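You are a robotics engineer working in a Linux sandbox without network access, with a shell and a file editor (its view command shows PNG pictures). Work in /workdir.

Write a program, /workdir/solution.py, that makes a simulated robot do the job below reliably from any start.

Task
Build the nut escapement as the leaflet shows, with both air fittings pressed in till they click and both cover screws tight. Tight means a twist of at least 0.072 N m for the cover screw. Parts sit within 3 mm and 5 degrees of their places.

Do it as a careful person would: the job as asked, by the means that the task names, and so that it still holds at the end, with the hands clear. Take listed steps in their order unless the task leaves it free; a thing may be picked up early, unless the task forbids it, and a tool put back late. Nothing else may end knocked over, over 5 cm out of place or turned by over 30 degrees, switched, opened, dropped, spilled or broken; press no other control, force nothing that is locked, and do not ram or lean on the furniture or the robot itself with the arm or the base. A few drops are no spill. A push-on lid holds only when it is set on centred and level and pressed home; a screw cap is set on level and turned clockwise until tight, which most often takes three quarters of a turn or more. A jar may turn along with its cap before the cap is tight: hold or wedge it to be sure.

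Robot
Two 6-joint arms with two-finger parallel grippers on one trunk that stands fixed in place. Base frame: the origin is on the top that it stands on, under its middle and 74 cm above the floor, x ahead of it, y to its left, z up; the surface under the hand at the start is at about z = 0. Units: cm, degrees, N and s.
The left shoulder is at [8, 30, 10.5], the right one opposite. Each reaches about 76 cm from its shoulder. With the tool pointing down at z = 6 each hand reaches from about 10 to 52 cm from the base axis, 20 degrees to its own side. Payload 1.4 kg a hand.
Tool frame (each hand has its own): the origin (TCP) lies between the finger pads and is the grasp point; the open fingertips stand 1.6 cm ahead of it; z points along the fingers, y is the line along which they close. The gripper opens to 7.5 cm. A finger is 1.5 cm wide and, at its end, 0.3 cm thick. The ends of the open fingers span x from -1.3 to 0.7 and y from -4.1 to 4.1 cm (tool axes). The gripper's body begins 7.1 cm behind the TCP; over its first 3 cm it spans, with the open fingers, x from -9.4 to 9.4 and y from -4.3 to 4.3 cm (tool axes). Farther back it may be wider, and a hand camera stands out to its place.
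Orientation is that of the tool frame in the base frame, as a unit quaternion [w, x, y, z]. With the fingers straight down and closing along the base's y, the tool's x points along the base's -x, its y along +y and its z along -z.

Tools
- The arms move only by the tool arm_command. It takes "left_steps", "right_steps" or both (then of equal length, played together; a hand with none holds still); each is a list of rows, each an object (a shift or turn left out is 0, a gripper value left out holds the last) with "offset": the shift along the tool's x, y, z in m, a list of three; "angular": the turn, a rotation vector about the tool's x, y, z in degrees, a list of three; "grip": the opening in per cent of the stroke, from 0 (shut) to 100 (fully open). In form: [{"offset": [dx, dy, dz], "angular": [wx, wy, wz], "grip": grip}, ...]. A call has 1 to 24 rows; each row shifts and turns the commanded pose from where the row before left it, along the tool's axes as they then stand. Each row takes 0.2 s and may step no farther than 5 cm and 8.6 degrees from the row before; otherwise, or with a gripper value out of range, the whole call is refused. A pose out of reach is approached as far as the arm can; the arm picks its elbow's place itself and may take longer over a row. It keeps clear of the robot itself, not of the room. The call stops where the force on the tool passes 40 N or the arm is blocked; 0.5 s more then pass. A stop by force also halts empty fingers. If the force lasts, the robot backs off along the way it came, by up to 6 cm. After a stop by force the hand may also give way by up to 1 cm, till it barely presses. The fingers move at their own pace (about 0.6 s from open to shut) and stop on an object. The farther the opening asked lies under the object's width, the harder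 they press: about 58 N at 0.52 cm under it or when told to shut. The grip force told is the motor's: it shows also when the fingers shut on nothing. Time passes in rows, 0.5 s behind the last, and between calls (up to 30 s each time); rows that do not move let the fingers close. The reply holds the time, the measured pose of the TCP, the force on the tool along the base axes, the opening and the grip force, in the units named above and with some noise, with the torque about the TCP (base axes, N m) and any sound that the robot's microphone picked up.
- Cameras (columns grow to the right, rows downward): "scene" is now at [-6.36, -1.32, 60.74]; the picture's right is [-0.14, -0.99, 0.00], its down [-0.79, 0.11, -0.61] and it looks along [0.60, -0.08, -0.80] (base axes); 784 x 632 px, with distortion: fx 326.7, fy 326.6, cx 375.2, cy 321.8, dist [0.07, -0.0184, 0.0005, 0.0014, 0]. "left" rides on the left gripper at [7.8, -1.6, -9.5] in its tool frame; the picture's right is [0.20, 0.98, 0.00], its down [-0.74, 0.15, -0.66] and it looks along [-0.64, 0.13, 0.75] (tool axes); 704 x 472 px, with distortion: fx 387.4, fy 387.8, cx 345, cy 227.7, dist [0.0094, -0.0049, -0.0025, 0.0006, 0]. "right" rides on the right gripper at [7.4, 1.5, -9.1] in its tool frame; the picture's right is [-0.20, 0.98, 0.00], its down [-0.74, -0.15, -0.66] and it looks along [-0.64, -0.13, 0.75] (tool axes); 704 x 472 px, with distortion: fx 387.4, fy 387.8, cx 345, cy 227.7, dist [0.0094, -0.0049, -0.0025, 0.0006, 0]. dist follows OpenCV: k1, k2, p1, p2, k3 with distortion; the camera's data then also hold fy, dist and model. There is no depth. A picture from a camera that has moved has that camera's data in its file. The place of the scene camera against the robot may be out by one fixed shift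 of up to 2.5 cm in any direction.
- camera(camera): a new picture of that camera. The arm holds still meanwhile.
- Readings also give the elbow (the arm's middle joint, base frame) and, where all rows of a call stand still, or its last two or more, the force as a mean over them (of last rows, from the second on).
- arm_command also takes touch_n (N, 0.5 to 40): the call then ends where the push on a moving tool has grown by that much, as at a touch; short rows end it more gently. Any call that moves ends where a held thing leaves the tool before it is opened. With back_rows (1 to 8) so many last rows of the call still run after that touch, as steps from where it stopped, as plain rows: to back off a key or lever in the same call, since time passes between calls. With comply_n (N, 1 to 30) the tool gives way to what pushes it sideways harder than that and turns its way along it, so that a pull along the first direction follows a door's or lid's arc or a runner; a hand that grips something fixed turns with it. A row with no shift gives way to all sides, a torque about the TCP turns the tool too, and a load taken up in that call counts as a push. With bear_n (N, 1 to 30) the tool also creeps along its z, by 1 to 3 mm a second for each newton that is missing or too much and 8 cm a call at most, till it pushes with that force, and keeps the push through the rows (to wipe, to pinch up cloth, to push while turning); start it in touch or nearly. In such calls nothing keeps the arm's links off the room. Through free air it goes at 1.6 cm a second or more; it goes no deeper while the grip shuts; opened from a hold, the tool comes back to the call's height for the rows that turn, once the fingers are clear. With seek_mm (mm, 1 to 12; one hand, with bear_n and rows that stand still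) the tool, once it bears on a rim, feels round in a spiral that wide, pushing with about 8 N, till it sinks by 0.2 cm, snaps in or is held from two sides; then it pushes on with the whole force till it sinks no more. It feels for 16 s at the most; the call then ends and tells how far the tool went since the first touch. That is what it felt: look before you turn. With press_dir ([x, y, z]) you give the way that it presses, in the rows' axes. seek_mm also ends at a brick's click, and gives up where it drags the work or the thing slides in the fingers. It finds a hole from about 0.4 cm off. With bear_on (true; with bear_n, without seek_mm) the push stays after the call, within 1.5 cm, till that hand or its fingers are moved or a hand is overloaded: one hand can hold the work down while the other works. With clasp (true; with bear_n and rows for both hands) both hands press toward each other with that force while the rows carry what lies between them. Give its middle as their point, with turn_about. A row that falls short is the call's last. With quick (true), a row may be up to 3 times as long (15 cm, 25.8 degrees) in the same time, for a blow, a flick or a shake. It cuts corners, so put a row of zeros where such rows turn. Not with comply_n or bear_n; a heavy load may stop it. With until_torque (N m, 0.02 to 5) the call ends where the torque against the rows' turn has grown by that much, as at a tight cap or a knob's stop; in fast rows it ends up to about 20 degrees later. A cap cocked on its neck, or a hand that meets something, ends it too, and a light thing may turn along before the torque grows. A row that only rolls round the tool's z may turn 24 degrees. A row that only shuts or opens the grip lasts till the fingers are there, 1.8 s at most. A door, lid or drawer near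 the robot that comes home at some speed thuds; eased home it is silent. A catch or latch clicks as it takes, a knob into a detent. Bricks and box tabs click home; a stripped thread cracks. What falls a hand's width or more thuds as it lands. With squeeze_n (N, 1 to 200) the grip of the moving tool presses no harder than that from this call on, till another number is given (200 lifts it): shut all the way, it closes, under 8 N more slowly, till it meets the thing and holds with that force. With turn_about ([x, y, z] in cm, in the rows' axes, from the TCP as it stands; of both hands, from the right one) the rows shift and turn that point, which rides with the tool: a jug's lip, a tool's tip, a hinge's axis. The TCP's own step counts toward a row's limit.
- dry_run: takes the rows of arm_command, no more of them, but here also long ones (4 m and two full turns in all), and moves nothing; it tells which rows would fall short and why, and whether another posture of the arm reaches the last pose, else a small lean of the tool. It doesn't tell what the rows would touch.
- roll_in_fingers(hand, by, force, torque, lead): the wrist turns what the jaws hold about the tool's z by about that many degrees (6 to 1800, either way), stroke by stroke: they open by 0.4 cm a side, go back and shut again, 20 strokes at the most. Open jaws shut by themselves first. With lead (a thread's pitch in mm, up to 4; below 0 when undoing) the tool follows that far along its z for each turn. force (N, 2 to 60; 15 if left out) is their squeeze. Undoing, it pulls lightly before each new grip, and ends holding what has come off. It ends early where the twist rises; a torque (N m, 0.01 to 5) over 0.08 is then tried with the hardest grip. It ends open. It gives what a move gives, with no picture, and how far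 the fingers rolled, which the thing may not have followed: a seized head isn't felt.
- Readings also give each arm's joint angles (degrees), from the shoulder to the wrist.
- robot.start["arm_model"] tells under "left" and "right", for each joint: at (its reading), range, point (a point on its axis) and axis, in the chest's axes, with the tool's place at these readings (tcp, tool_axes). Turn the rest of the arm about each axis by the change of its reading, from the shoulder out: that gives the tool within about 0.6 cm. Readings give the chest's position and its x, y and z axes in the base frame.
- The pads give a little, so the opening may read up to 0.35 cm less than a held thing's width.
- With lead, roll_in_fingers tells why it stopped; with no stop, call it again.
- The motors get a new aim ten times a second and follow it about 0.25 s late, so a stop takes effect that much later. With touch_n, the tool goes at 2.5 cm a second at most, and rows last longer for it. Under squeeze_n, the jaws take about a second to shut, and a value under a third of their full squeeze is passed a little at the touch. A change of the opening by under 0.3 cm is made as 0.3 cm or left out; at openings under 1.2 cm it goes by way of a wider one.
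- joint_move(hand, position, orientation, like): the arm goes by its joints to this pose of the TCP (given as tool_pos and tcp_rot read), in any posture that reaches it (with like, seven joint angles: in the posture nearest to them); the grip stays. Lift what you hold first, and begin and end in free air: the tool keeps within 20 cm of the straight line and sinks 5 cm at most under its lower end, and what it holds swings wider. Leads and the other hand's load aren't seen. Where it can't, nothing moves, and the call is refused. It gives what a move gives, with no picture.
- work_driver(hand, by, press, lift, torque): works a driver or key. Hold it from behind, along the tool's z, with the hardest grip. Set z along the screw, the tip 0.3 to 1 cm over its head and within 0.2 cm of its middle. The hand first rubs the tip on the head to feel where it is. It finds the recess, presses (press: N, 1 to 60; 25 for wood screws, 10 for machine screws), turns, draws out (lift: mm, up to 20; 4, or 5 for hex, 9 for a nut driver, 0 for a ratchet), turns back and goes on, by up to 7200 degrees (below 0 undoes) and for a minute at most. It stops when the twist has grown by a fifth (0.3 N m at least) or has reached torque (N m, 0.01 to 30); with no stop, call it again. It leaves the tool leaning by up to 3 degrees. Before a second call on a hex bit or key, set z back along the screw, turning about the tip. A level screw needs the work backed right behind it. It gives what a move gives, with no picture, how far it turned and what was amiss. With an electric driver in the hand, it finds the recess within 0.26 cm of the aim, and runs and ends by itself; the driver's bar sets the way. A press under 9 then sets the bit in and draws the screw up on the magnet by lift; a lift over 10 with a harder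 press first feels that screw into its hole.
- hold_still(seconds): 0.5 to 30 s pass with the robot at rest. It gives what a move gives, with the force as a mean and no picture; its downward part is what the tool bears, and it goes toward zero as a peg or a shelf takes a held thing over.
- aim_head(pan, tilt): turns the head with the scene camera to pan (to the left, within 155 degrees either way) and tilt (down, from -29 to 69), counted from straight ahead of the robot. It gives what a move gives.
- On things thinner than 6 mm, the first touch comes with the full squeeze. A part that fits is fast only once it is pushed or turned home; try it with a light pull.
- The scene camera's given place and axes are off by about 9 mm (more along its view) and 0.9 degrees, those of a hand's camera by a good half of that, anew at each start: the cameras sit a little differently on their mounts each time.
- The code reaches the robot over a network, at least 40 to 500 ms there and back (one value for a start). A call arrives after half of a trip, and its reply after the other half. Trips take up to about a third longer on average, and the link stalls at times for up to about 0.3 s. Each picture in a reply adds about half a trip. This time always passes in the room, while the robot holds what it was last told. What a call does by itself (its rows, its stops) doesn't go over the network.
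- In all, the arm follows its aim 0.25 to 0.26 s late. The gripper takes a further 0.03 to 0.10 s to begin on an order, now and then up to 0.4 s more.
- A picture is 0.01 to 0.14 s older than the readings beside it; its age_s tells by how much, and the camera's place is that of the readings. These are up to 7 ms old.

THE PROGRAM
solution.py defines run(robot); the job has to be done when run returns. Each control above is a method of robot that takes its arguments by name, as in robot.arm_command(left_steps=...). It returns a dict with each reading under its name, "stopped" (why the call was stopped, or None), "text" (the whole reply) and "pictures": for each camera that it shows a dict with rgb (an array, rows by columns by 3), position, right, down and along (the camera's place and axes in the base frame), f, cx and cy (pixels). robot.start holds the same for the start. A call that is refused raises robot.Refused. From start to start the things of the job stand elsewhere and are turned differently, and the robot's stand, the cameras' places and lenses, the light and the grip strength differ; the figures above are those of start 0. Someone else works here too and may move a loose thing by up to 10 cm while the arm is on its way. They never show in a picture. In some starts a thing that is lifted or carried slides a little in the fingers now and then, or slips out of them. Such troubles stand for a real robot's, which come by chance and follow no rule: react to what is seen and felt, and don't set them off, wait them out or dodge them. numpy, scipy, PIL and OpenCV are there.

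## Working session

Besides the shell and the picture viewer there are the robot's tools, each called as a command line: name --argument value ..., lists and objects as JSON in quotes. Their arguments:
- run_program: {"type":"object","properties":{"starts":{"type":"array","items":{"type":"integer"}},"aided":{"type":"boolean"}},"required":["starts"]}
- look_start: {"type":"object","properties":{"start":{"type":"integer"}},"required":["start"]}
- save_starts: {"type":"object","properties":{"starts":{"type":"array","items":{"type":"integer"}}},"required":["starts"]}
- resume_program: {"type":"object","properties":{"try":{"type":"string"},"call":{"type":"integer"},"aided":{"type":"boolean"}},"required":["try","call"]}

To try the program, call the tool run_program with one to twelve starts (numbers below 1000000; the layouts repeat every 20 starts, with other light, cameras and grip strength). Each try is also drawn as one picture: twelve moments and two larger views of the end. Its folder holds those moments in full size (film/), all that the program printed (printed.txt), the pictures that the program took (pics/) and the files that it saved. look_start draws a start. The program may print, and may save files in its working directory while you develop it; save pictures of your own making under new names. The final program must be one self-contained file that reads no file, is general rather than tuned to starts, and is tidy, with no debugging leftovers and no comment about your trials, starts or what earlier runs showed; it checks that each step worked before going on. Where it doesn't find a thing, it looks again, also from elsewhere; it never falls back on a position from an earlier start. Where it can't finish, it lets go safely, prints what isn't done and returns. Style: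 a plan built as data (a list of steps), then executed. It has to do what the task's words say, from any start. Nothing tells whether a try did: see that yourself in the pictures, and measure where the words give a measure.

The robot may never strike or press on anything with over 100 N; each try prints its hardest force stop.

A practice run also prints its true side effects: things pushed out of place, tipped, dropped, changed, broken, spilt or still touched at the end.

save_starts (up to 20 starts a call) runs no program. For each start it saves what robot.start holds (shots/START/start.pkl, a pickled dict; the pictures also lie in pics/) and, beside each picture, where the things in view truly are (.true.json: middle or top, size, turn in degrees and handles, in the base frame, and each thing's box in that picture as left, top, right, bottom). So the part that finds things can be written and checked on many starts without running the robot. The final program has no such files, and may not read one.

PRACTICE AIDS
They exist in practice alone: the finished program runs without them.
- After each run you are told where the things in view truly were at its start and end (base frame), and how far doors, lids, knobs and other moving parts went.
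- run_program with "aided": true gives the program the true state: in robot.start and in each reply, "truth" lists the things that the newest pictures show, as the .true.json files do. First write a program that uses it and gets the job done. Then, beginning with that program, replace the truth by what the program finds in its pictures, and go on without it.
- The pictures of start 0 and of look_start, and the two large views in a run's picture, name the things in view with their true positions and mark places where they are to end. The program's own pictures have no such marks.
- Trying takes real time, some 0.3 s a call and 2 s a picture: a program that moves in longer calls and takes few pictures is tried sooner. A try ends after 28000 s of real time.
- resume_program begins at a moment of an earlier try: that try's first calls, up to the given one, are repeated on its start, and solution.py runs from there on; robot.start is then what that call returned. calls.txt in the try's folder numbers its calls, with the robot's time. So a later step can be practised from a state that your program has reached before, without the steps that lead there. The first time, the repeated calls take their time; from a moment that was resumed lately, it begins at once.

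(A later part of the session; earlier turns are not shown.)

View /workdir/tmp/a.png

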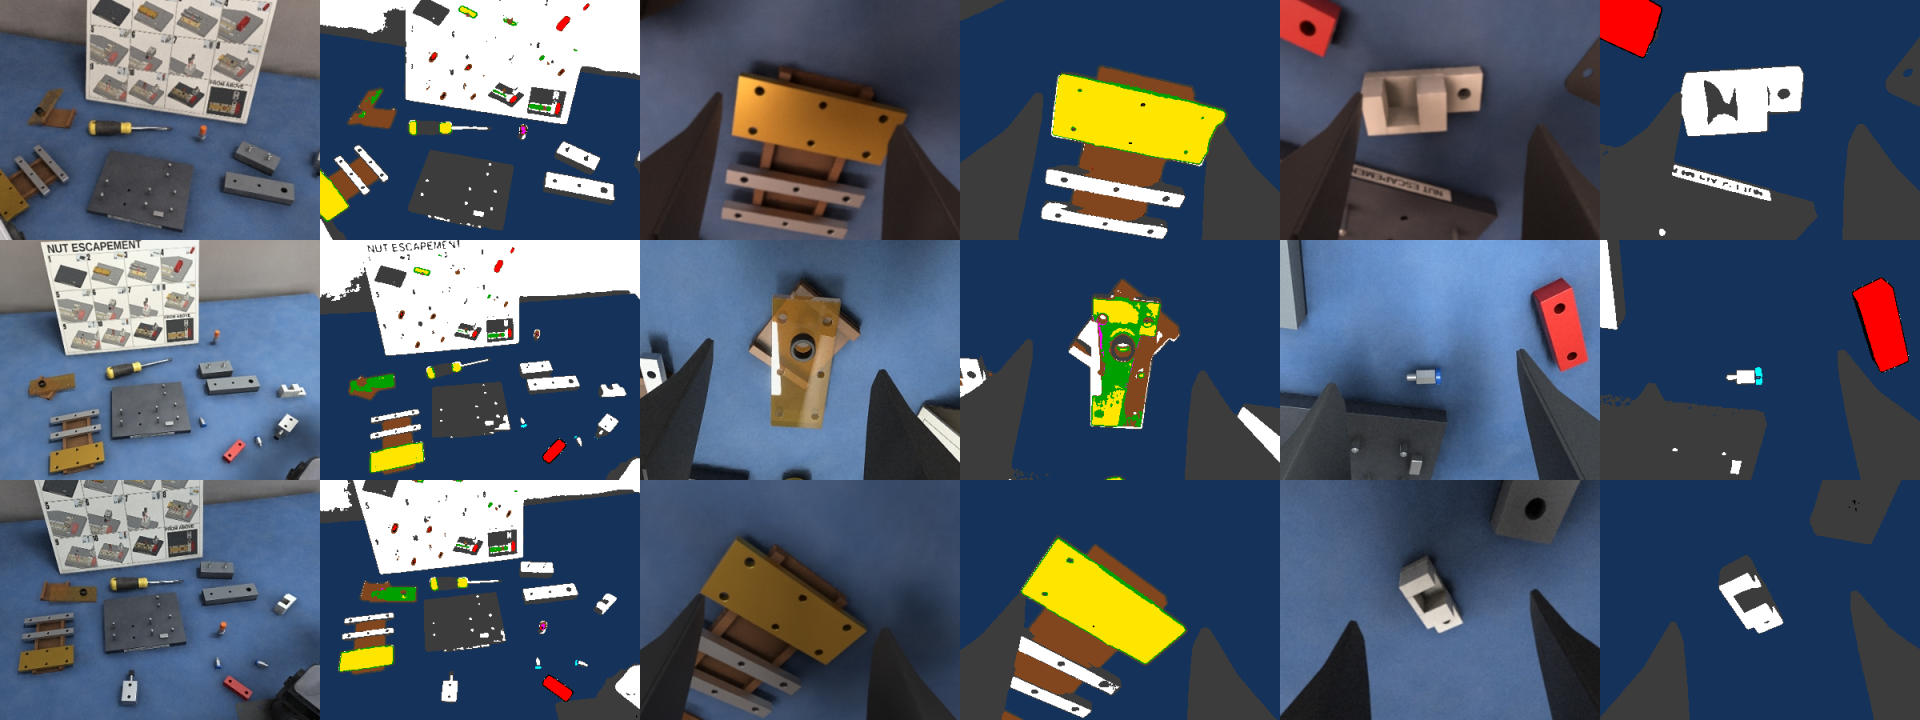

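```bash
cd /workdir; ls; ls dev; wc -l dev/*.py; cat dev/a_geom.py; cat dev/b_shape.py
```

```text
dev
pics
runs
shots
solution.py
start0
tmp
a_geom.py
b_shape.py
ba.py
build.py
c_vision.py
d_arm.py
dbg.py
kin0.py
m_base.py
m_fing.py
m_fing2.py
m_p2.py
m_parts.py
mont.py
mv0.py
p1.py
p2.py
p3.py
p4.py
p5.py
parse4.py
reach.py
rect.py
t1.py
t10.py
t11.py
t2.py
t3.py
t4.py
t5.py
t6.py
t7.py
t8.py
t9.py
truth.py
vis0.py
   96 dev/a_geom.py
  280 dev/b_shape.py
   35 dev/ba.py
    7 dev/build.py
  294 dev/c_vision.py
  262 dev/d_arm.py
   19 dev/dbg.py
   42 dev/kin0.py
   18 dev/m_base.py
   55 dev/m_fing.py
   38 dev/m_fing2.py
   21 dev/m_p2.py
   74 dev/m_parts.py
   18 dev/mont.py
   58 dev/mv0.py
   15 dev/p1.py
   28 dev/p2.py
   39 dev/p3.py
   47 dev/p4.py
   19 dev/p5.py
    8 dev/parse4.py
   13 dev/reach.py
   13 dev/rect.py
   11 dev/t1.py
   24 dev/t10.py
   11 dev/t11.py
   10 dev/t2.py
   31 dev/t3.py
   17 dev/t4.py
   28 dev/t5.py
   13 dev/t6.py
   30 dev/t7.py
   18 dev/t8.py
   27 dev/t9.py
    6 dev/truth.py
  141 dev/vis0.py
 1866 total
import functools
import itertools
import math

import cv2
import numpy as np
from scipy.ndimage import maximum_filter
from scipy.spatial import ConvexHull
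from scipy.spatial.transform import Rotation


# ---------------------------------------------------------------------------
# Poses: 4 x 4 matrices, lengths in cm, angles in degrees
# ---------------------------------------------------------------------------

X, Y, Z = np.eye(3)


def unit(v):
    v = np.asarray(v, float)
    return v / np.maximum(np.linalg.norm(v, axis=-1, keepdims=True), 1e-12)


def norm(v):
    return float(np.linalg.norm(v))


def wrap(angle):
    return (angle + 180.0) % 360.0 - 180.0


def rotation(vector):
    return cv2.Rodrigues(np.radians(np.asarray(vector, float)))[0]


def rotation_vector(matrix):
    return Rotation.from_matrix(matrix[:3, :3]).as_rotvec(degrees=True)


def pose(position=(0, 0, 0), matrix=None):
    result = np.eye(4)
    result[:3, 3] = position
    if matrix is not None:
        result[:3, :3] = matrix
    return result


def shift(x=0.0, y=0.0, z=0.0):
    return pose((x, y, z))


def turn(axis, angle):
    return pose(matrix=rotation(np.asarray(axis, float) * angle))


def flat(x, y, z=0.0, yaw=0.0):
    return shift(x, y, z) @ turn(Z, yaw)


def inverse(p):
    return pose(-p[:3, :3].T @ p[:3, 3], p[:3, :3].T)


def apply(p, points):
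    return np.asarray(points, float) @ p[:3, :3].T + p[:3, 3]


def twist_of(p):
    return np.r_[p[:3, 3], rotation_vector(p)]


def from_twist(twist):
    return pose(twist[:3], rotation(twist[3:]))


def yaw_of(p):
    return math.degrees(math.atan2(p[1, 0] - p[0, 1], p[0, 0] + p[1, 1]))


def angle_between(a, b):
    return math.degrees(math.acos(np.clip(unit(a) @ unit(b), -1.0, 1.0)))


def tilt_of(p):
    return angle_between(p[:3, 2], Z)


def swing(a, b):
    """The smallest rotation that takes direction a to direction b."""
    return rotation(unit(np.cross(a, b) + 1e-12) * angle_between(a, b))


def between(a, b, share):
    step = rotation_vector(a[:3, :3].T @ b[:3, :3])
    return pose(a[:3, 3] + share * (b[:3, 3] - a[:3, 3]), a[:3, :3] @ rotation(share * step))

from a_geom import *


# ---------------------------------------------------------------------------
# Shapes: the edges that a camera sees, and convex blocks that hide and collide
# ---------------------------------------------------------------------------

class Block:
    def __init__(self, corners, colour):
        self.corners, self.colour = np.array(corners, float), colour
        self.hull = ConvexHull(self.corners)
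        self.planes = np.unique(self.hull.equations.round(5), axis=0)

    def skin(self, spacing):
        """Evenly scattered points of the surface and their normals."""
        a, b, c = self.corners[self.hull.simplices].transpose(1, 0, 2)
        area = np.cumsum(np.linalg.norm(np.cross(b - a, c - a), axis=1) / 2)
        index = np.arange(max(6, int(area[-1] / spacing ** 2))) + 0.5
        face = np.searchsorted(area, index / len(index) * area[-1])
        root, share = np.sqrt(index * 0.7548777 % 1)[:, None], (index * 0.5698403 % 1)[:, None]
        return a[face] + root * (b[face] - a[face] + share * (c[face] - b[face])), self.hull.equations[face, :3]


def ring(centre, radius, axis=Z, count=16):
    """Points of a circle and its tangents there."""
    angles = np.arange(count)[:, None] * 2 * np.pi / count
    u, v = swing(Z, axis)[:, :2].T
    return centre + radius * (np.cos(angles) * u + np.sin(angles) * v), np.cos(angles) * v - np.sin(angles) * u


class Shape:
    def __init__(self, spacing=0.25):
        self.spacing = spacing
        self.marks = np.zeros((0, 7))
        self.rods, self.blocks, self.outlines = [], [], {}

    def mark(self, points, tangents, weight):
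        if weight:
            rows = np.c_[points, np.broadcast_to(tangents, points.shape), np.full(len(points), weight)]
            self.marks = np.vstack([self.marks, rows])
        return self

    def line(self, a, b, weight=1.0):
        a, b = np.array(a, float), np.array(b, float)
        count = max(2, round(norm(b - a) / self.spacing))
        return self.mark(a + (b - a) * (np.arange(count)[:, None] + 0.5) / count, unit(b - a), weight)

    def loop(self, corners, weight=1.0):
        for a, b in zip(corners, corners[1:] + corners[:1]):
            self.line(a, b, weight)
        return self

    def circle(self, centre, radius, axis=Z, weight=1.0):
        return self.mark(*ring(np.array(centre, float), radius, axis), weight)

    def block(self, corners, colour):
        self.blocks.append(Block(corners, colour))
        return self

    def prism(self, outline, low, high, colour, weight=1.0, foot=0.5):
        top, bottom = ([(x, y, z) for x, y in outline] for z in (high, low))
        for a, b in zip(top, bottom):
            self.line(a, b, 0.7 * weight)
        return self.loop(top, weight).loop(bottom, foot * weight).block(top + bottom, colour)

    def box(self, xs, ys, zs, colour, **weights):
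        return self.prism([(xs[0], ys[0]), (xs[1], ys[0]), (xs[1], ys[1]), (xs[0], ys[1])], *zs, colour, **weights)

    def hexagon(self, radius, low, high, colour):
        return self.prism(ring(np.zeros(3), radius, count=6)[0][:, :2], low, high, colour, weight=0.7, foot=1.0)

    def rod(self, a, b, radius, colour, ends=(1.0, 1.0)):
        a, b = np.array(a, float), np.array(b, float)
        self.rods.append((a, b, radius, max(2, round(norm(b - a) / min(self.spacing, radius)))))
        self.circle(a, radius, unit(b - a), ends[0]).circle(b, radius, unit(b - a), ends[1])
        return self.block(np.vstack([ring(end, radius, unit(b - a), 10)[0] for end in (a, b)]), colour)

    def holes(self, spots, radius, heights):
        for (x, y), z in itertools.product(spots, heights):
            self.circle((x, y, z), radius)
        return self

    def add(self, other, placed, weight=1.0):
        marks = other.marks
        self.marks = np.vstack([self.marks, np.c_[apply(placed, marks[:, :3]), marks[:, 3:6] @ placed[:3, :3].T,
                                                  marks[:, 6] * weight]])
        self.rods += [(apply(placed, a), apply(placed, b), radius, count) for a, b, radius, count in other.rods]
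        self.blocks += [Block(apply(placed, block.corners), block.colour) for block in other.blocks]
        return self

    def corners(self):
        return np.vstack([block.corners for block in self.blocks])

    def middle(self):
        return (self.corners.min(axis=0) + self.corners.max(axis=0)) / 2

    def radius(self):
        return float(np.linalg.norm(self.corners - self.middle, axis=1).max())

    def skin(self):
        """Points of the surface, their normals and their colours."""
        spacing = math.sqrt(sum(block.hull.area for block in self.blocks) / 300)
        skins = [block.skin(spacing) for block in self.blocks]
        colours = [[block.colour] * len(points) for block, (points, _) in zip(self.blocks, skins)]
        return np.vstack([s[0] for s in skins]), np.vstack([s[1] for s in skins]), np.concatenate(colours)

    def edges(self, eye):
        """Rows of point, tangent and weight for the edges that show from there."""
        rows = [self.marks]
        for a, b, radius, count in self.rods:
            axis = unit(b - a)
            toward = eye - a - axis * ((eye - a) @ axis)
            near = radius / max(norm(toward), 1.01 * radius)
            along = a + (b - a) * (np.arange(count)[:, None] + 0.5) / count
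            for side in (1, -1):
                offset = near * unit(toward) + side * math.sqrt(1 - near ** 2) * np.cross(axis, unit(toward))
                rows.append(np.c_[along + radius * offset, np.tile(axis, (count, 1)), np.ones(count)])
        rows = np.vstack(rows)
        return rows[~self.hides(eye, rows[:, :3])]

    def hides(self, eye, points, grow=-0.015):
        """Which of the points lie behind the shape."""
        hidden = np.zeros(len(points), bool)
        for block in self.blocks:
            start = block.planes[:, :3] @ eye + block.planes[:, 3] - grow
            end = points @ block.planes[:, :3].T + block.planes[:, 3] - grow
            crossing = start / np.where(start == end, 1e-9, start - end)
            enters = np.where((start > 0) & (end < start), crossing, 0.0).max(axis=1, initial=0.0)
            leaves = np.where((start <= 0) & (end > start), crossing, 1.0).min(axis=1, initial=1.0)
            hidden |= (enters < leaves) & ~((start > 0) & (end > 0)).any(axis=1)
        return hidden

    def gap(self, points):
        """About how far each point is from the shape; below zero inside it."""
        return np.min([(points @ block.planes[:, :3].T + block.planes[:, 3]).max(axis=-1)
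                       for block in self.blocks], axis=0)

    def outline(self, eye):
        """Edges, coloured points inside the silhouette and points just outside it, from about that direction."""
        key = tuple(np.round(unit(eye - self.middle) * 7).astype(int))
        if key not in self.outlines:
            eye = self.middle + unit(key) * (25.0 + 2 * self.radius)
            points, normals, colours = self.skin
            front = ~self.hides(eye, points)
            margin = 0.25 + 0.03 * self.radius
            shell = points + 2 * margin * normals
            beside = ~self.hides(eye, eye + 3 * (shell - eye), margin)
            edges = self.edges(eye)
            self.outlines[key] = (edges[::1 + len(edges) // 160], points[front], colours[front],
                                  shell[beside], colours[beside])
        return self.outlines[key]


def span(half):
    return -half, half


def strip_shape(width, height, rows, colour):
    """The plate, a rail or the cover: pin holes at the ends and screw holes in the middle."""
    shape = Shape(0.3).box(span(5.99), span(width / 2 - 0.007), (0, height), colour)
    shape.holes(itertools.product(span(4.5), rows), 0.35, (0, height))
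    return shape.holes(itertools.product([0], rows), 0.29, (0, height))


def cover_shape():
    shape = strip_shape(4.8, 0.77, span(1.65), "amber")
    return shape.rod((2.6, 0, 0.77), (2.6, 0, 1.75), 0.94, "dark").circle((2.6, 0, 1.75), 0.64)


def shuttle_shape():
    shape, side, high, floor, tail = Shape(0.2), 1.195, 2.78, 0.76, 0.95
    for xs, ys, top in ((span(side), (-3.3, -2.2), high), (span(side), (-0.39, 1.1), high), ((0.7, side), (-3.3, 1.1), high),
                        (span(side), (-3.3, 1.1), floor), (span(side), span(3.3), floor), (span(side), (1.0, 3.3), tail)):
        shape.box(xs, ys, (0, top), "light", weight=0)
    rim = [(-side, -3.3, 0), (side, -3.3, 0), (side, 1.1, tail), (-side, 1.1, tail),
           (-side, -0.39, floor), (0.7, -0.39, floor), (0.7, -2.2, floor), (-side, -2.2, floor)]
    for x, y, z in rim:
        shape.line((x, y, z), (x, y, high), 0.7)
    shape.loop([(x, y, high) for x, y, _ in rim]).loop(rim[4:], 0.5)
    shape.loop([(-side, 1.1, tail), (side, 1.1, tail), (side, 3.3, tail), (-side, 3.3, tail)])
    shape.loop([(-side, -3.3, 0), (side, -3.3, 0), (side, 3.3, 0), (-side, 3.3, 0)], 0.7)
    for x in span(side):
        shape.line((x, 3.3, 0), (x, 3.3, tail))
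    return shape.holes([(0, 2.3)], 0.38, (0, tail))


def cylinder_shape():
    shape = Shape(0.2).box(span(1.49), span(2.195), (0, 2.78), "grey").holes([(0, -1.3), (0, 1.3)], 0.35, (0, 2.78))
    shape.rod((0, -2.2, 1.62), (0, -3.85, 1.62), 0.4, "grey", ends=(0.5, 0))
    shape.rod((0, -4.43, 0.3), (0, -4.43, 1.1), 0.28, "grey", ends=(0, 0))
    return shape.box(span(0.59), (-5.02, -3.85), (1.1, 2.2), "dark", foot=1.0)


def fitting_shape():
    shape = Shape(0.15).rod((0, 0, 0.04), (0, 0, 0.77), 0.29, "grey", ends=(1, 0)).hexagon(0.63, 0.77, 2.28, "grey")
    return shape.rod((0, 0, 2.28), (0, 0, 2.68), 0.645, "blue").circle((0, 0, 2.68), 0.29, weight=0.5)


def sensor_shape():
    shape = Shape(0.2).rod((0, 0, 0.1), (0, 0, 3.27), 0.6, "grey", ends=(1, 0)).hexagon(0.925, 1.69, 2.07, "grey")
    return shape.rod((0, 0, 3.27), (0, 0, 5.03), 0.68, "orange")


def screw_shape():
    return Shape(0.15).rod((0, 0, 0.05), (0, 0, 3.5), 0.245, "grey", ends=(0.7, 0)).rod((0, 0, 3.5), (0, 0, 3.8), 0.44, "grey")


def base_shape():
    shape = Shape(0.45).box(span(9.73), span(7.745), (0, 1.8), "dark", foot=0.2)
    shape.spacing = 0.2
    shape.box((3.53, 5.47), (-6.29, -5.33), (1.8, 2.58), "grey", foot=0.3)
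    pins = [(x, y, 4.18) for x in (-7.25, 1.75) for y in (-4.9, -1.6)]
    for x, y, top in pins + [(6.8, -4.45, 3.05), (6.8, -0.45, 3.05), (4.5, 3.45, 2.87), (4.5, 6.05, 2.87)]:
        shape.rod((x, y, 1.8), (x, y, top), 0.29, "grey", ends=(0.3, 1))
    return shape.holes([(-2.75, -4.9), (-2.75, -1.6)], 0.3, [1.8])


def rest_shape(length):
    shape = Shape(0.4).box(span(3.4), span(length / 2), (0, 0.4), "brown", weight=0.7)
    for xs in ((-3.5, -2.7), (2.7, 3.5)):
        shape.box(xs, span(length / 2), (0.4, 1.2), "brown", foot=0.3)
    return shape


def stand_shape():
    shape = Shape(0.3).box(span(7.0), span(1.99), (0, 2.38), "grey", foot=0.3)
    return shape.holes([(-5, 0), (0, 0)], 0.35, [2.38]).holes([(5, 0)], 0.65, [2.38])


def driver_shape():
    shape = Shape(0.4).rod((-10.1, 0, 1.55), (-8.9, 0, 1.55), 1.4, "brass", ends=(0.5, 0.5))
    shape.rod((-8.9, 0, 1.55), (-3.3, 0, 1.55), 1.55, "dark", ends=(0, 0))
    shape.rod((-3.3, 0, 1.55), (-0.2, 0, 1.55), 1.3, "brass", ends=(0.5, 0.3))
    return shape.rod((-0.2, 0, 1.55), (10.0, 0, 1.55), 0.33, "grey", ends=(0, 0))


def leaflet_shape():
    face = [(-21.0, -9.6, 0.1), (21.0, -9.6, 0.1), (21.0, 0.0, 26.4), (-21.0, 0.0, 26.4)]
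    return Shape(1.0).loop(face).block(face + [(x, y + 1.0, z) for x, y, z in face], "light")


@functools.lru_cache(maxsize=None)
def fingers_shape(opening):
    """Both fingers in the tool frame."""
    shape = Shape(0.25)
    for side in (1, -1):
        def at(x, y, z):
            return np.array([x, side * (opening / 2 + y), z])
        tip, far_tip, outer_tip = at(0.71, -0.03, 1.27), at(-0.45, -0.03, 1.29), at(0.71, 0.24, 1.27)
        root, kink, knee = at(1.05, 0.22, -5.58), at(0.81, 0.66, -1.5), at(0.87, 2.08, -5.08)
        flank, shoulder = at(-2.28, 0.01, -0.78), at(-4.78, 0.19, -3.58)
        shape.line(tip, root, 0.4).line(tip, far_tip, 1.5).line(tip, outer_tip, 2.0).line(far_tip, flank)
        shape.line(flank, shoulder).line(outer_tip, kink).line(kink, knee)
        waist = tip + 0.4 * (root - tip)
        shape.block([tip, far_tip, outer_tip, flank, kink, waist], "dark")
        shape.block([flank, kink, waist, knee, root, shoulder], "dark")
    return shape


@functools.lru_cache(maxsize=None)
def hand_shape(opening):
    """The whole gripper with its camera, a little on the large side."""
    shape = Shape()
    for side in (1, -1):
        tip = [(0.72, -0.03, 1.3), (-0.46, -0.03, 1.3), (0.72, 0.28, 1.3), (-0.46, 0.28, 1.3)]
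        waist = [(0.88, 0.0, -1.5), (0.85, 0.7, -1.5), (-2.95, 0.0, -1.5), (-2.95, 0.7, -1.5)]
        root = [(1.1, 0.1, -6.6), (1.0, 2.15, -5.0), (1.0, 2.15, -6.6), (-6.2, 0.1, -4.9), (-6.0, 1.9, -5.0),
                (-9.4, 0.1, -6.4), (-9.4, 1.5, -6.6)]
        for corners in (tip + waist, waist + root):
            shape.block([(x, side * (opening / 2 + y), z) for x, y, z in corners], "dark")
    shape.box((-9.4, 1.0), span(4.6), (-10.0, -6.6), "dark", weight=0)
    shape.box((-8.0, -0.8), span(3.6), (-19.0, -10.0), "dark", weight=0)
    camera = [(9.7, -8.1), (11.3, -9.9), (8.0, -13.5), (5.9, -11.0), (0.0, -14.0), (0.0, -16.0)]
    for corners in (camera[:4], camera[2:]):
        shape.block([(x, y, z) for x, z in corners for y in span(4.0)], "dark")
    return shape
```

```bash
cd /workdir; cat dev/c_vision.py
```

```text
from b_shape import *


# ---------------------------------------------------------------------------
# Pictures, and fitting a shape's edges to them
# ---------------------------------------------------------------------------

# Each colour's range of warmth, greenness and brightness, as logarithms counted from the mat's.
COLOURS = {"mat": ((-0.25, 0.2), (-0.15, 0.15), (-9, 9)),
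           "grey": ((0.2, 0.9), (-0.13, 0.13), (-9, 9)),
           "light": ((0.3, 0.95), (-0.13, 0.13), (-0.2, 9)),
           "dark": ((0.2, 0.85), (-0.13, 0.13), (-9, 0.3)),
           "brass": ((0.95, 9), (0.09, 9), (-9, 9)),
           "amber": ((0.75, 1.9), (0.02, 0.35), (-9, 0.4)),
           "brown": ((0.85, 1.8), (-0.2, 0.05), (-9, 9)),
           "red": ((0.8, 9), (-9, -0.25), (-9, 9)),
           "orange": ((1.3, 9), (-0.38, 0.2), (-0.3, 9)),
           "blue": ((-9, -0.2), (-0.25, 0.35), (-9, 9))}
COLOUR_INDEX = {name: index for index, name in enumerate(COLOURS)}
DIRECTIONS = 8


def tones(rgb):
    red, green, blue = np.log(cv2.GaussianBlur(rgb.astype(np.float32), (0, 0), 0.7) + 6).transpose(2, 0, 1)
    return np.stack([red - blue, green - blue - 0.55 * (red - blue), (red + green + blue) / 3])


def mat_tone(rgb):
    """The tone of the blue mat, which fills much of the picture."""
    values = tones(rgb).reshape(3, -1)
    bluish = values[0] < np.percentile(values[0], 12) + 0.1
    return np.median(values[:, bluish], axis=1)


class Picture:
    def __init__(self, data, mat):
        self.rgb, self.mat = data["rgb"], mat
        self.focal = np.array([data["f"], data.get("fy", data["f"])])
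        self.centre = np.array([data["cx"], data["cy"]])
        self.lens = np.array(data.get("dist", np.zeros(5)), float)
        self.size = np.array(self.rgb.shape[1::-1])
        self.image = cv2.GaussianBlur(self.rgb.astype(np.float32) / 255, (0, 0), 0.6)
        self.blind = np.zeros(self.rgb.shape[:2], np.uint8)

    def project(self, points):
        """Pixels of points in the camera's frame."""
        depth = np.maximum(points[..., 2], 0.5)
        x, y = np.clip(points[..., 0] / depth, -3, 3), np.clip(points[..., 1] / depth, -3, 3)
        k1, k2, p1, p2, k3 = self.lens
        r = np.minimum(x * x + y * y, 2.6)
        bulge = 1 + r * (k1 + r * (k2 + r * k3))
        return self.centre + self.focal * np.stack([x * bulge + 2 * p1 * x * y + p2 * (r + 2 * x * x),
                                                    y * bulge + 2 * p2 * x * y + p1 * (r + 2 * y * y)], axis=-1)

    def rays(self, pixels):
        plane = ((np.array(pixels, float) - self.centre) / self.focal).reshape(-1, 1, 2)
        return np.c_[cv2.undistortPoints(plane, np.eye(3), self.lens).reshape(-1, 2), np.ones(len(plane))]

    def at(self, layer, pixels):
        columns, rows = np.clip(np.round(pixels), 0, self.size - 1).astype(int).T
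        return layer[..., rows, columns]

    def shows(self, pixels):
        return ((pixels > 3) & (pixels < self.size - 4)).all(axis=-1) & (self.at(self.blind, pixels) == 0)

    def silhouette(self, shape, seen, margin=0):
        layer = np.zeros_like(self.blind)
        for block in shape.blocks:
            corners = apply(seen, block.corners)
            if corners[:, 2].min() > 0.5:
                cv2.fillConvexPoly(layer, cv2.convexHull(np.round(self.project(corners)).astype(np.int32)), 1)
        return cv2.dilate(layer, np.ones((2 * margin + 1,) * 2, np.uint8))

    def colours(self):
        """For each colour, how well each pixel has it."""
        values = tones(self.rgb) - self.mat[:, None, None].astype(np.float32)
        return np.array([np.min([np.clip(0.5 + np.minimum(value - low, high - value) / soft, 0, 1)
                                 for value, (low, high), soft in zip(values, ranges, (0.16, 0.08, 0.4))], axis=0)
                         for ranges in COLOURS.values()])

    def slopes(self):
        """For each direction, how clearly each pixel lies on an edge with that normal."""
        across, down = (cv2.Sobel(self.image, -1, *order) / 8 for order in ((1, 0), (0, 1)))
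        xx, yy, xy = (across ** 2).sum(axis=2), (down ** 2).sum(axis=2), (across * down).sum(axis=2)
        contrast = (xx + yy) / (self.image.mean(axis=2) + 0.15) ** 2
        angle = np.arctan2(2 * xy, xx - yy)
        return np.array([contrast / (contrast + 0.07 ** 2) * np.maximum(np.cos(angle - 2 * np.pi * k / DIRECTIONS), 0) ** 2
                         for k in range(DIRECTIONS)], np.float32)

    def crossings(self, pixels, normals, reach):
        """Offsets and strengths of the strongest edges across each normal."""
        steps = np.arange(-reach - 1.5, reach + 1.6, 0.5)
        profile = sum(cv2.remap(self.image, ((pixels + aside * normals[:, ::-1] * (-1, 1))[:, None]
                                             + steps[:, None] * normals[:, None]).astype(np.float32),
                                None, cv2.INTER_CUBIC, borderMode=cv2.BORDER_REPLICATE) for aside in (-1, 0, 1)) / 3
        slope = np.linalg.norm(profile[:, 2:] - profile[:, :-2], axis=2)
        before, here, after = slope[:, :-2], slope[:, 1:-1], slope[:, 2:]
        peak = (here > before) & (here >= after)
        strength = peak * here / (profile[:, 2:-2].mean(axis=2) + 0.15)
        offset = steps[2:-2] + peak * 0.25 * (before - after) / np.minimum(before - 2 * here + after, -1e-9)
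        best = np.argsort(-strength, axis=1)[:, :5]
        return np.take_along_axis(offset, best, 1), np.take_along_axis(strength, best, 1)


class View:
    """A shape to be found in a picture, and the screens (shape and pose in the camera's frame) that may hide it."""

    def __init__(self, picture, shape, screens=()):
        self.picture, self.shape, self.screens = picture, shape, screens

    def open_to_sight(self, points):
        clear = self.picture.shows(self.picture.project(points)) & (points[:, 2] > 2)
        for shape, seen in self.screens:
            back = inverse(seen)
            clear[clear] = ~shape.hides(back[:3, 3], apply(back, points[clear]), 0.06)
        return clear

    def edges(self, seen):
        """Points, weights, pixels and normals of the edges in sight, and their share of all that face the camera."""
        rows = self.shape.edges(inverse(seen)[:3, 3])
        points = apply(seen, rows[:, :3])
        pixels = self.picture.project(points)
        run = self.picture.project(points + 0.01 * rows[:, 3:6] @ seen[:3, :3].T) - pixels
        keep = self.open_to_sight(points) & (np.linalg.norm(run, axis=1) * points[:, 2] > 0.002 * self.picture.focal[0])
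        return rows[keep, :3], rows[keep, 6], pixels[keep], unit(run[keep])[:, ::-1] * (-1, 1), float(keep.mean())

    def shifts(self, seen, points, normals):
        """How each edge point moves along its normal, in pixels, as the pose changes."""
        local = apply(seen, points)
        scaled = normals * self.picture.focal / local[:, 2:]
        along = np.c_[scaled, -(scaled * local[:, :2]).sum(axis=1) / local[:, 2]] @ seen[:3, :3]
        return np.c_[along, np.radians(np.cross(points, along))]

    def colouring(self, seen):
        """How well the silhouette has the shape's colours, and how well its surroundings lack them."""
        _, inner, inner_colours, outer, outer_colours = self.shape.outline(inverse(seen)[:3, 3])
        means = []
        for points, colours in ((inner, inner_colours), (outer, outer_colours)):
            points = apply(seen, points)
            clear = self.open_to_sight(points)
            layers = self.picture.at(self.picture.colours, self.picture.project(points[clear]))
            values = layers[[COLOUR_INDEX[colour] for colour in colours[clear]], np.arange(clear.sum())]
            means.append((values.sum() + 0.5) / (len(values) + 1))
        return float(means[0]), float(1 - means[1])


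class Match:
    """A pose in the camera's frame, its spread, and the share of the edges that the picture bears out."""

    def __init__(self, seen, spread, support=0.0, in_sight=0.0, count=0):
        self.seen, self.spread, self.support, self.in_sight, self.count = seen, spread, support, in_sight, count


def nearest_edges(offsets, strengths, expected, blur):
    """The likely offset of each edge point and the trust in it."""
    odds = strengths ** 2 / (strengths ** 2 + 0.06 ** 2) * np.sqrt(np.minimum(strengths, 0.6))
    odds = odds * np.exp(-0.5 * ((offsets - expected[:, None]) / blur) ** 2)
    total = odds.sum(axis=1)
    return (odds * offsets).sum(axis=1) / np.maximum(total, 1e-12), total / (total + 0.03)


def fit(views, start, expected, spread, blur):
    """Moves a pose till the edges lie on the pictures' edges, starting from 'blur' pixels off."""
    seen, stiffness = start, np.linalg.inv(spread)
    for blur in np.geomspace(max(blur, 1.0), 0.7, 3 + int(2.2 * math.log(max(blur, 1.0)))):
        found = []
        for view in views:
            points, weights, pixels, normals, in_sight = view.edges(seen)
            if len(points) < 8:
                return Match(expected, spread)
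            found.append((view, points, weights, pixels, normals,
                          view.picture.crossings(pixels, normals, max(3, round(2.5 * blur)))))
        for _ in range(3):
            total, pull = stiffness.copy(), -stiffness @ twist_of(inverse(expected) @ seen)
            borne, weight = 0.0, 0.0
            for view, points, weights, pixels, normals, crossings in found:
                moved = ((view.picture.project(apply(seen, points)) - pixels) * normals).sum(axis=1)
                offset, trust = nearest_edges(*crossings, moved, blur)
                shifts = view.shifts(seen, points, normals)
                weighted = shifts.T * trust * weights / (2 * blur) ** 2
                total, pull = total + weighted @ shifts, pull + weighted @ (offset - moved)
                borne, weight = borne + trust @ weights, weight + weights.sum()
            seen = seen @ from_twist(np.linalg.solve(total, pull))
    return Match(seen, np.linalg.inv(total), borne / weight, in_sight, len(points))


def best_fit(views, expected, spread, tries=1):
    """The best of several fits that start scattered as widely as the pose is uncertain."""
    points, _, _, normals, _ = views[0].edges(expected)
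    if len(points) < 8:
        return Match(expected, spread)
    shifts = views[0].shifts(expected, points, normals)
    blur = math.sqrt(((shifts @ spread) * shifts).sum(axis=1).mean())
    scatter = np.random.default_rng(0).multivariate_normal(np.zeros(6), spread, tries)
    matches = [fit(views, expected, expected, spread, min(blur, 14.0))]
    for index, twist in enumerate(scatter[1:]):
        matches.append(fit(views, expected @ from_twist(twist * (index > 0)), expected, spread, min(blur / 2, 3 + index % 3 * 3)))
    return max(matches, key=lambda match: match.support * match.count ** 0.25
               * (1 - 0.002 * surprise(twist_of(inverse(expected) @ match.seen), spread)))


def surprise(change, spread):
    return float(change @ np.linalg.solve(spread, change))


def spread_of(*deviations):
    return np.diag(np.square(np.array(deviations, float)))


def carried(spread, relative):
    """A pose's spread told in another frame, which has the pose 'relative' in the first."""
    axes, origin = relative[:3, :3], relative[:3, 3]
    change = np.block([[axes.T, axes.T @ np.radians(np.cross(np.eye(3), origin)).T], [np.zeros((3, 3)), axes.T]])
    return change @ spread @ change.T


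# ---------------------------------------------------------------------------
# Searching a picture for a shape that lies in a known way, anywhere and turned anyhow
# ---------------------------------------------------------------------------

TILE = 48


class Search:
    def __init__(self, picture, camera, taken):
        """'camera' is the camera's pose, and 'taken' marks the pixels that other things account for."""
        self.picture, self.camera = picture, camera
        self.taken = np.maximum(taken, picture.blind).astype(np.float32)
        self.stacks = {}

    def stack(self, step):
        """Edge layers, then colour layers, then layers for the lack of each colour, one cell to 'step' pixels."""
        if step not in self.stacks:
            free, seeing = 1 - self.taken, 1 - self.picture.blind
            slopes = np.array([cv2.dilate(layer, np.ones((step | 1,) * 2, np.uint8)) for layer in self.picture.slopes])
            layers = np.vstack([(1.4 * slopes - 0.8 * slopes.mean(axis=0)) * seeing + 0.2 * (1 - seeing),
                                self.picture.colours * free + 0.4 * self.taken,
                                (1 - self.picture.colours) * free + 0.7 * self.taken]).astype(np.float32)
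            cells = np.array([cv2.GaussianBlur(cv2.blur(layer, (step | 1,) * 2)[::step, ::step], (0, 0), 0.6) for layer in layers])
            width = TILE // step
            padded = np.pad(cells, ((0, 0), (width, width), (width, width)), constant_values=0.25)
            self.stacks[step] = np.lib.stride_tricks.sliding_window_view(padded, (width, width), axis=(1, 2))
        return self.stacks[step]

    def on_plane(self, pixels, height):
        rays = self.picture.rays(pixels) @ self.camera[:3, :3].T
        return self.camera[:3, 3] + rays * (height - self.camera[2, 3]) / np.minimum(rays[:, 2:], -0.05)

    def scores(self, shape, placed, step):
        """How well the shape matches at each shift within a tile."""
        seen = inverse(self.camera) @ placed
        edges, inner, inner_colours, outer, outer_colours = shape.outline(inverse(seen)[:3, 3])
        pixels = self.picture.project(apply(seen, np.vstack([edges[:, :3], inner, outer, edges[:, :3] + 0.05 * edges[:, 3:6]])))
        run = pixels[-len(edges):] - pixels[:len(edges)]
        layers = np.r_[np.round(np.arctan2(run[:, 0], -run[:, 1]) / np.pi * DIRECTIONS).astype(int) % DIRECTIONS,
                       [DIRECTIONS + COLOUR_INDEX[colour] for colour in inner_colours],
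                       [DIRECTIONS + len(COLOURS) + COLOUR_INDEX[colour] for colour in outer_colours]].astype(int)
        weights = np.r_[0.5 * edges[:, 6] / edges[:, 6].sum(), np.full(len(inner), 0.33 / len(inner)),
                        np.full(len(outer), 0.17 / max(len(outer), 1))].astype(np.float32)
        stack = self.stack(step)
        cells = np.round(pixels[:-len(edges)] / step).astype(int) + TILE // step - TILE // step // 2
        columns, rows = np.clip(cells, 0, np.array(stack.shape[2:0:-1]) - 1).T
        return np.tensordot(weights, stack[layers, rows, columns], 1)

    def candidates(self, shape, lying, period, allowed, count):
        """The best poses, each 'lying' moved and turned in the plane; the looks repeat every 'period' degrees."""
        middle = apply(lying, shape.middle)
        lying = shift(-middle[0], -middle[1]) @ lying
        own = self.picture.colours[[COLOUR_INDEX[colour] for colour in set(shape.skin[2])]].max(axis=0) * (1 - self.taken)
        own, found = cv2.blur(own, (3, 3)), []
        for u, v in itertools.product(*(range(TILE // 2, size + TILE // 2, TILE) for size in self.picture.size)):
            spot = self.on_plane([(u, v)], middle[2])[0]
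            distance = norm(spot - self.camera[:3, 3])
            scale = self.picture.focal[0] / apply(inverse(self.camera), spot)[2]
            half = TILE // 2 + int(0.3 * shape.radius * scale)
            coloured = own[max(v - half, 0):v + half, max(u - half, 0):u + half]
            if not allowed(spot, 0.13 * distance) or (coloured > 0.5).sum() < min(0.25 * (shape.radius * scale) ** 2, 250):
                continue
            step = max(size for size in (1, 2, 3, 4, 6, 8) if size <= max(1, (0.12 + 0.04 * shape.radius) * scale))
            turns = np.arange(0, period, period / math.ceil(period / min(20, 3.2 * math.degrees(step / scale / shape.radius))))
            scores = np.array([self.scores(shape, flat(*spot[:2], yaw=yaw) @ lying, step) for yaw in turns])
            peaks = (scores == maximum_filter(scores, (3, 7, 7), mode=("wrap", "nearest", "nearest"))) & (scores > 0.8 * scores.max())
            for index, row, column in np.argwhere(peaks):
                pixel = np.array([u, v]) + (np.array([column, row]) - TILE // step // 2) * step
                found.append((scores[index, row, column], self.on_plane([pixel], middle[2])[0], turns[index]))
        chosen = []
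        for _, spot, yaw in sorted(found, key=lambda item: -item[0]):
            if len(chosen) < count and allowed(spot, 0.0) and all(
                    norm(spot - other) > 0.3 + 0.15 * shape.radius or abs(wrap((yaw - turned) * 360 / period)) * period / 360 > 25
                    for other, turned in chosen):
                chosen.append((spot, yaw))
        return [flat(*spot[:2], yaw=yaw) @ lying for spot, yaw in chosen]
```

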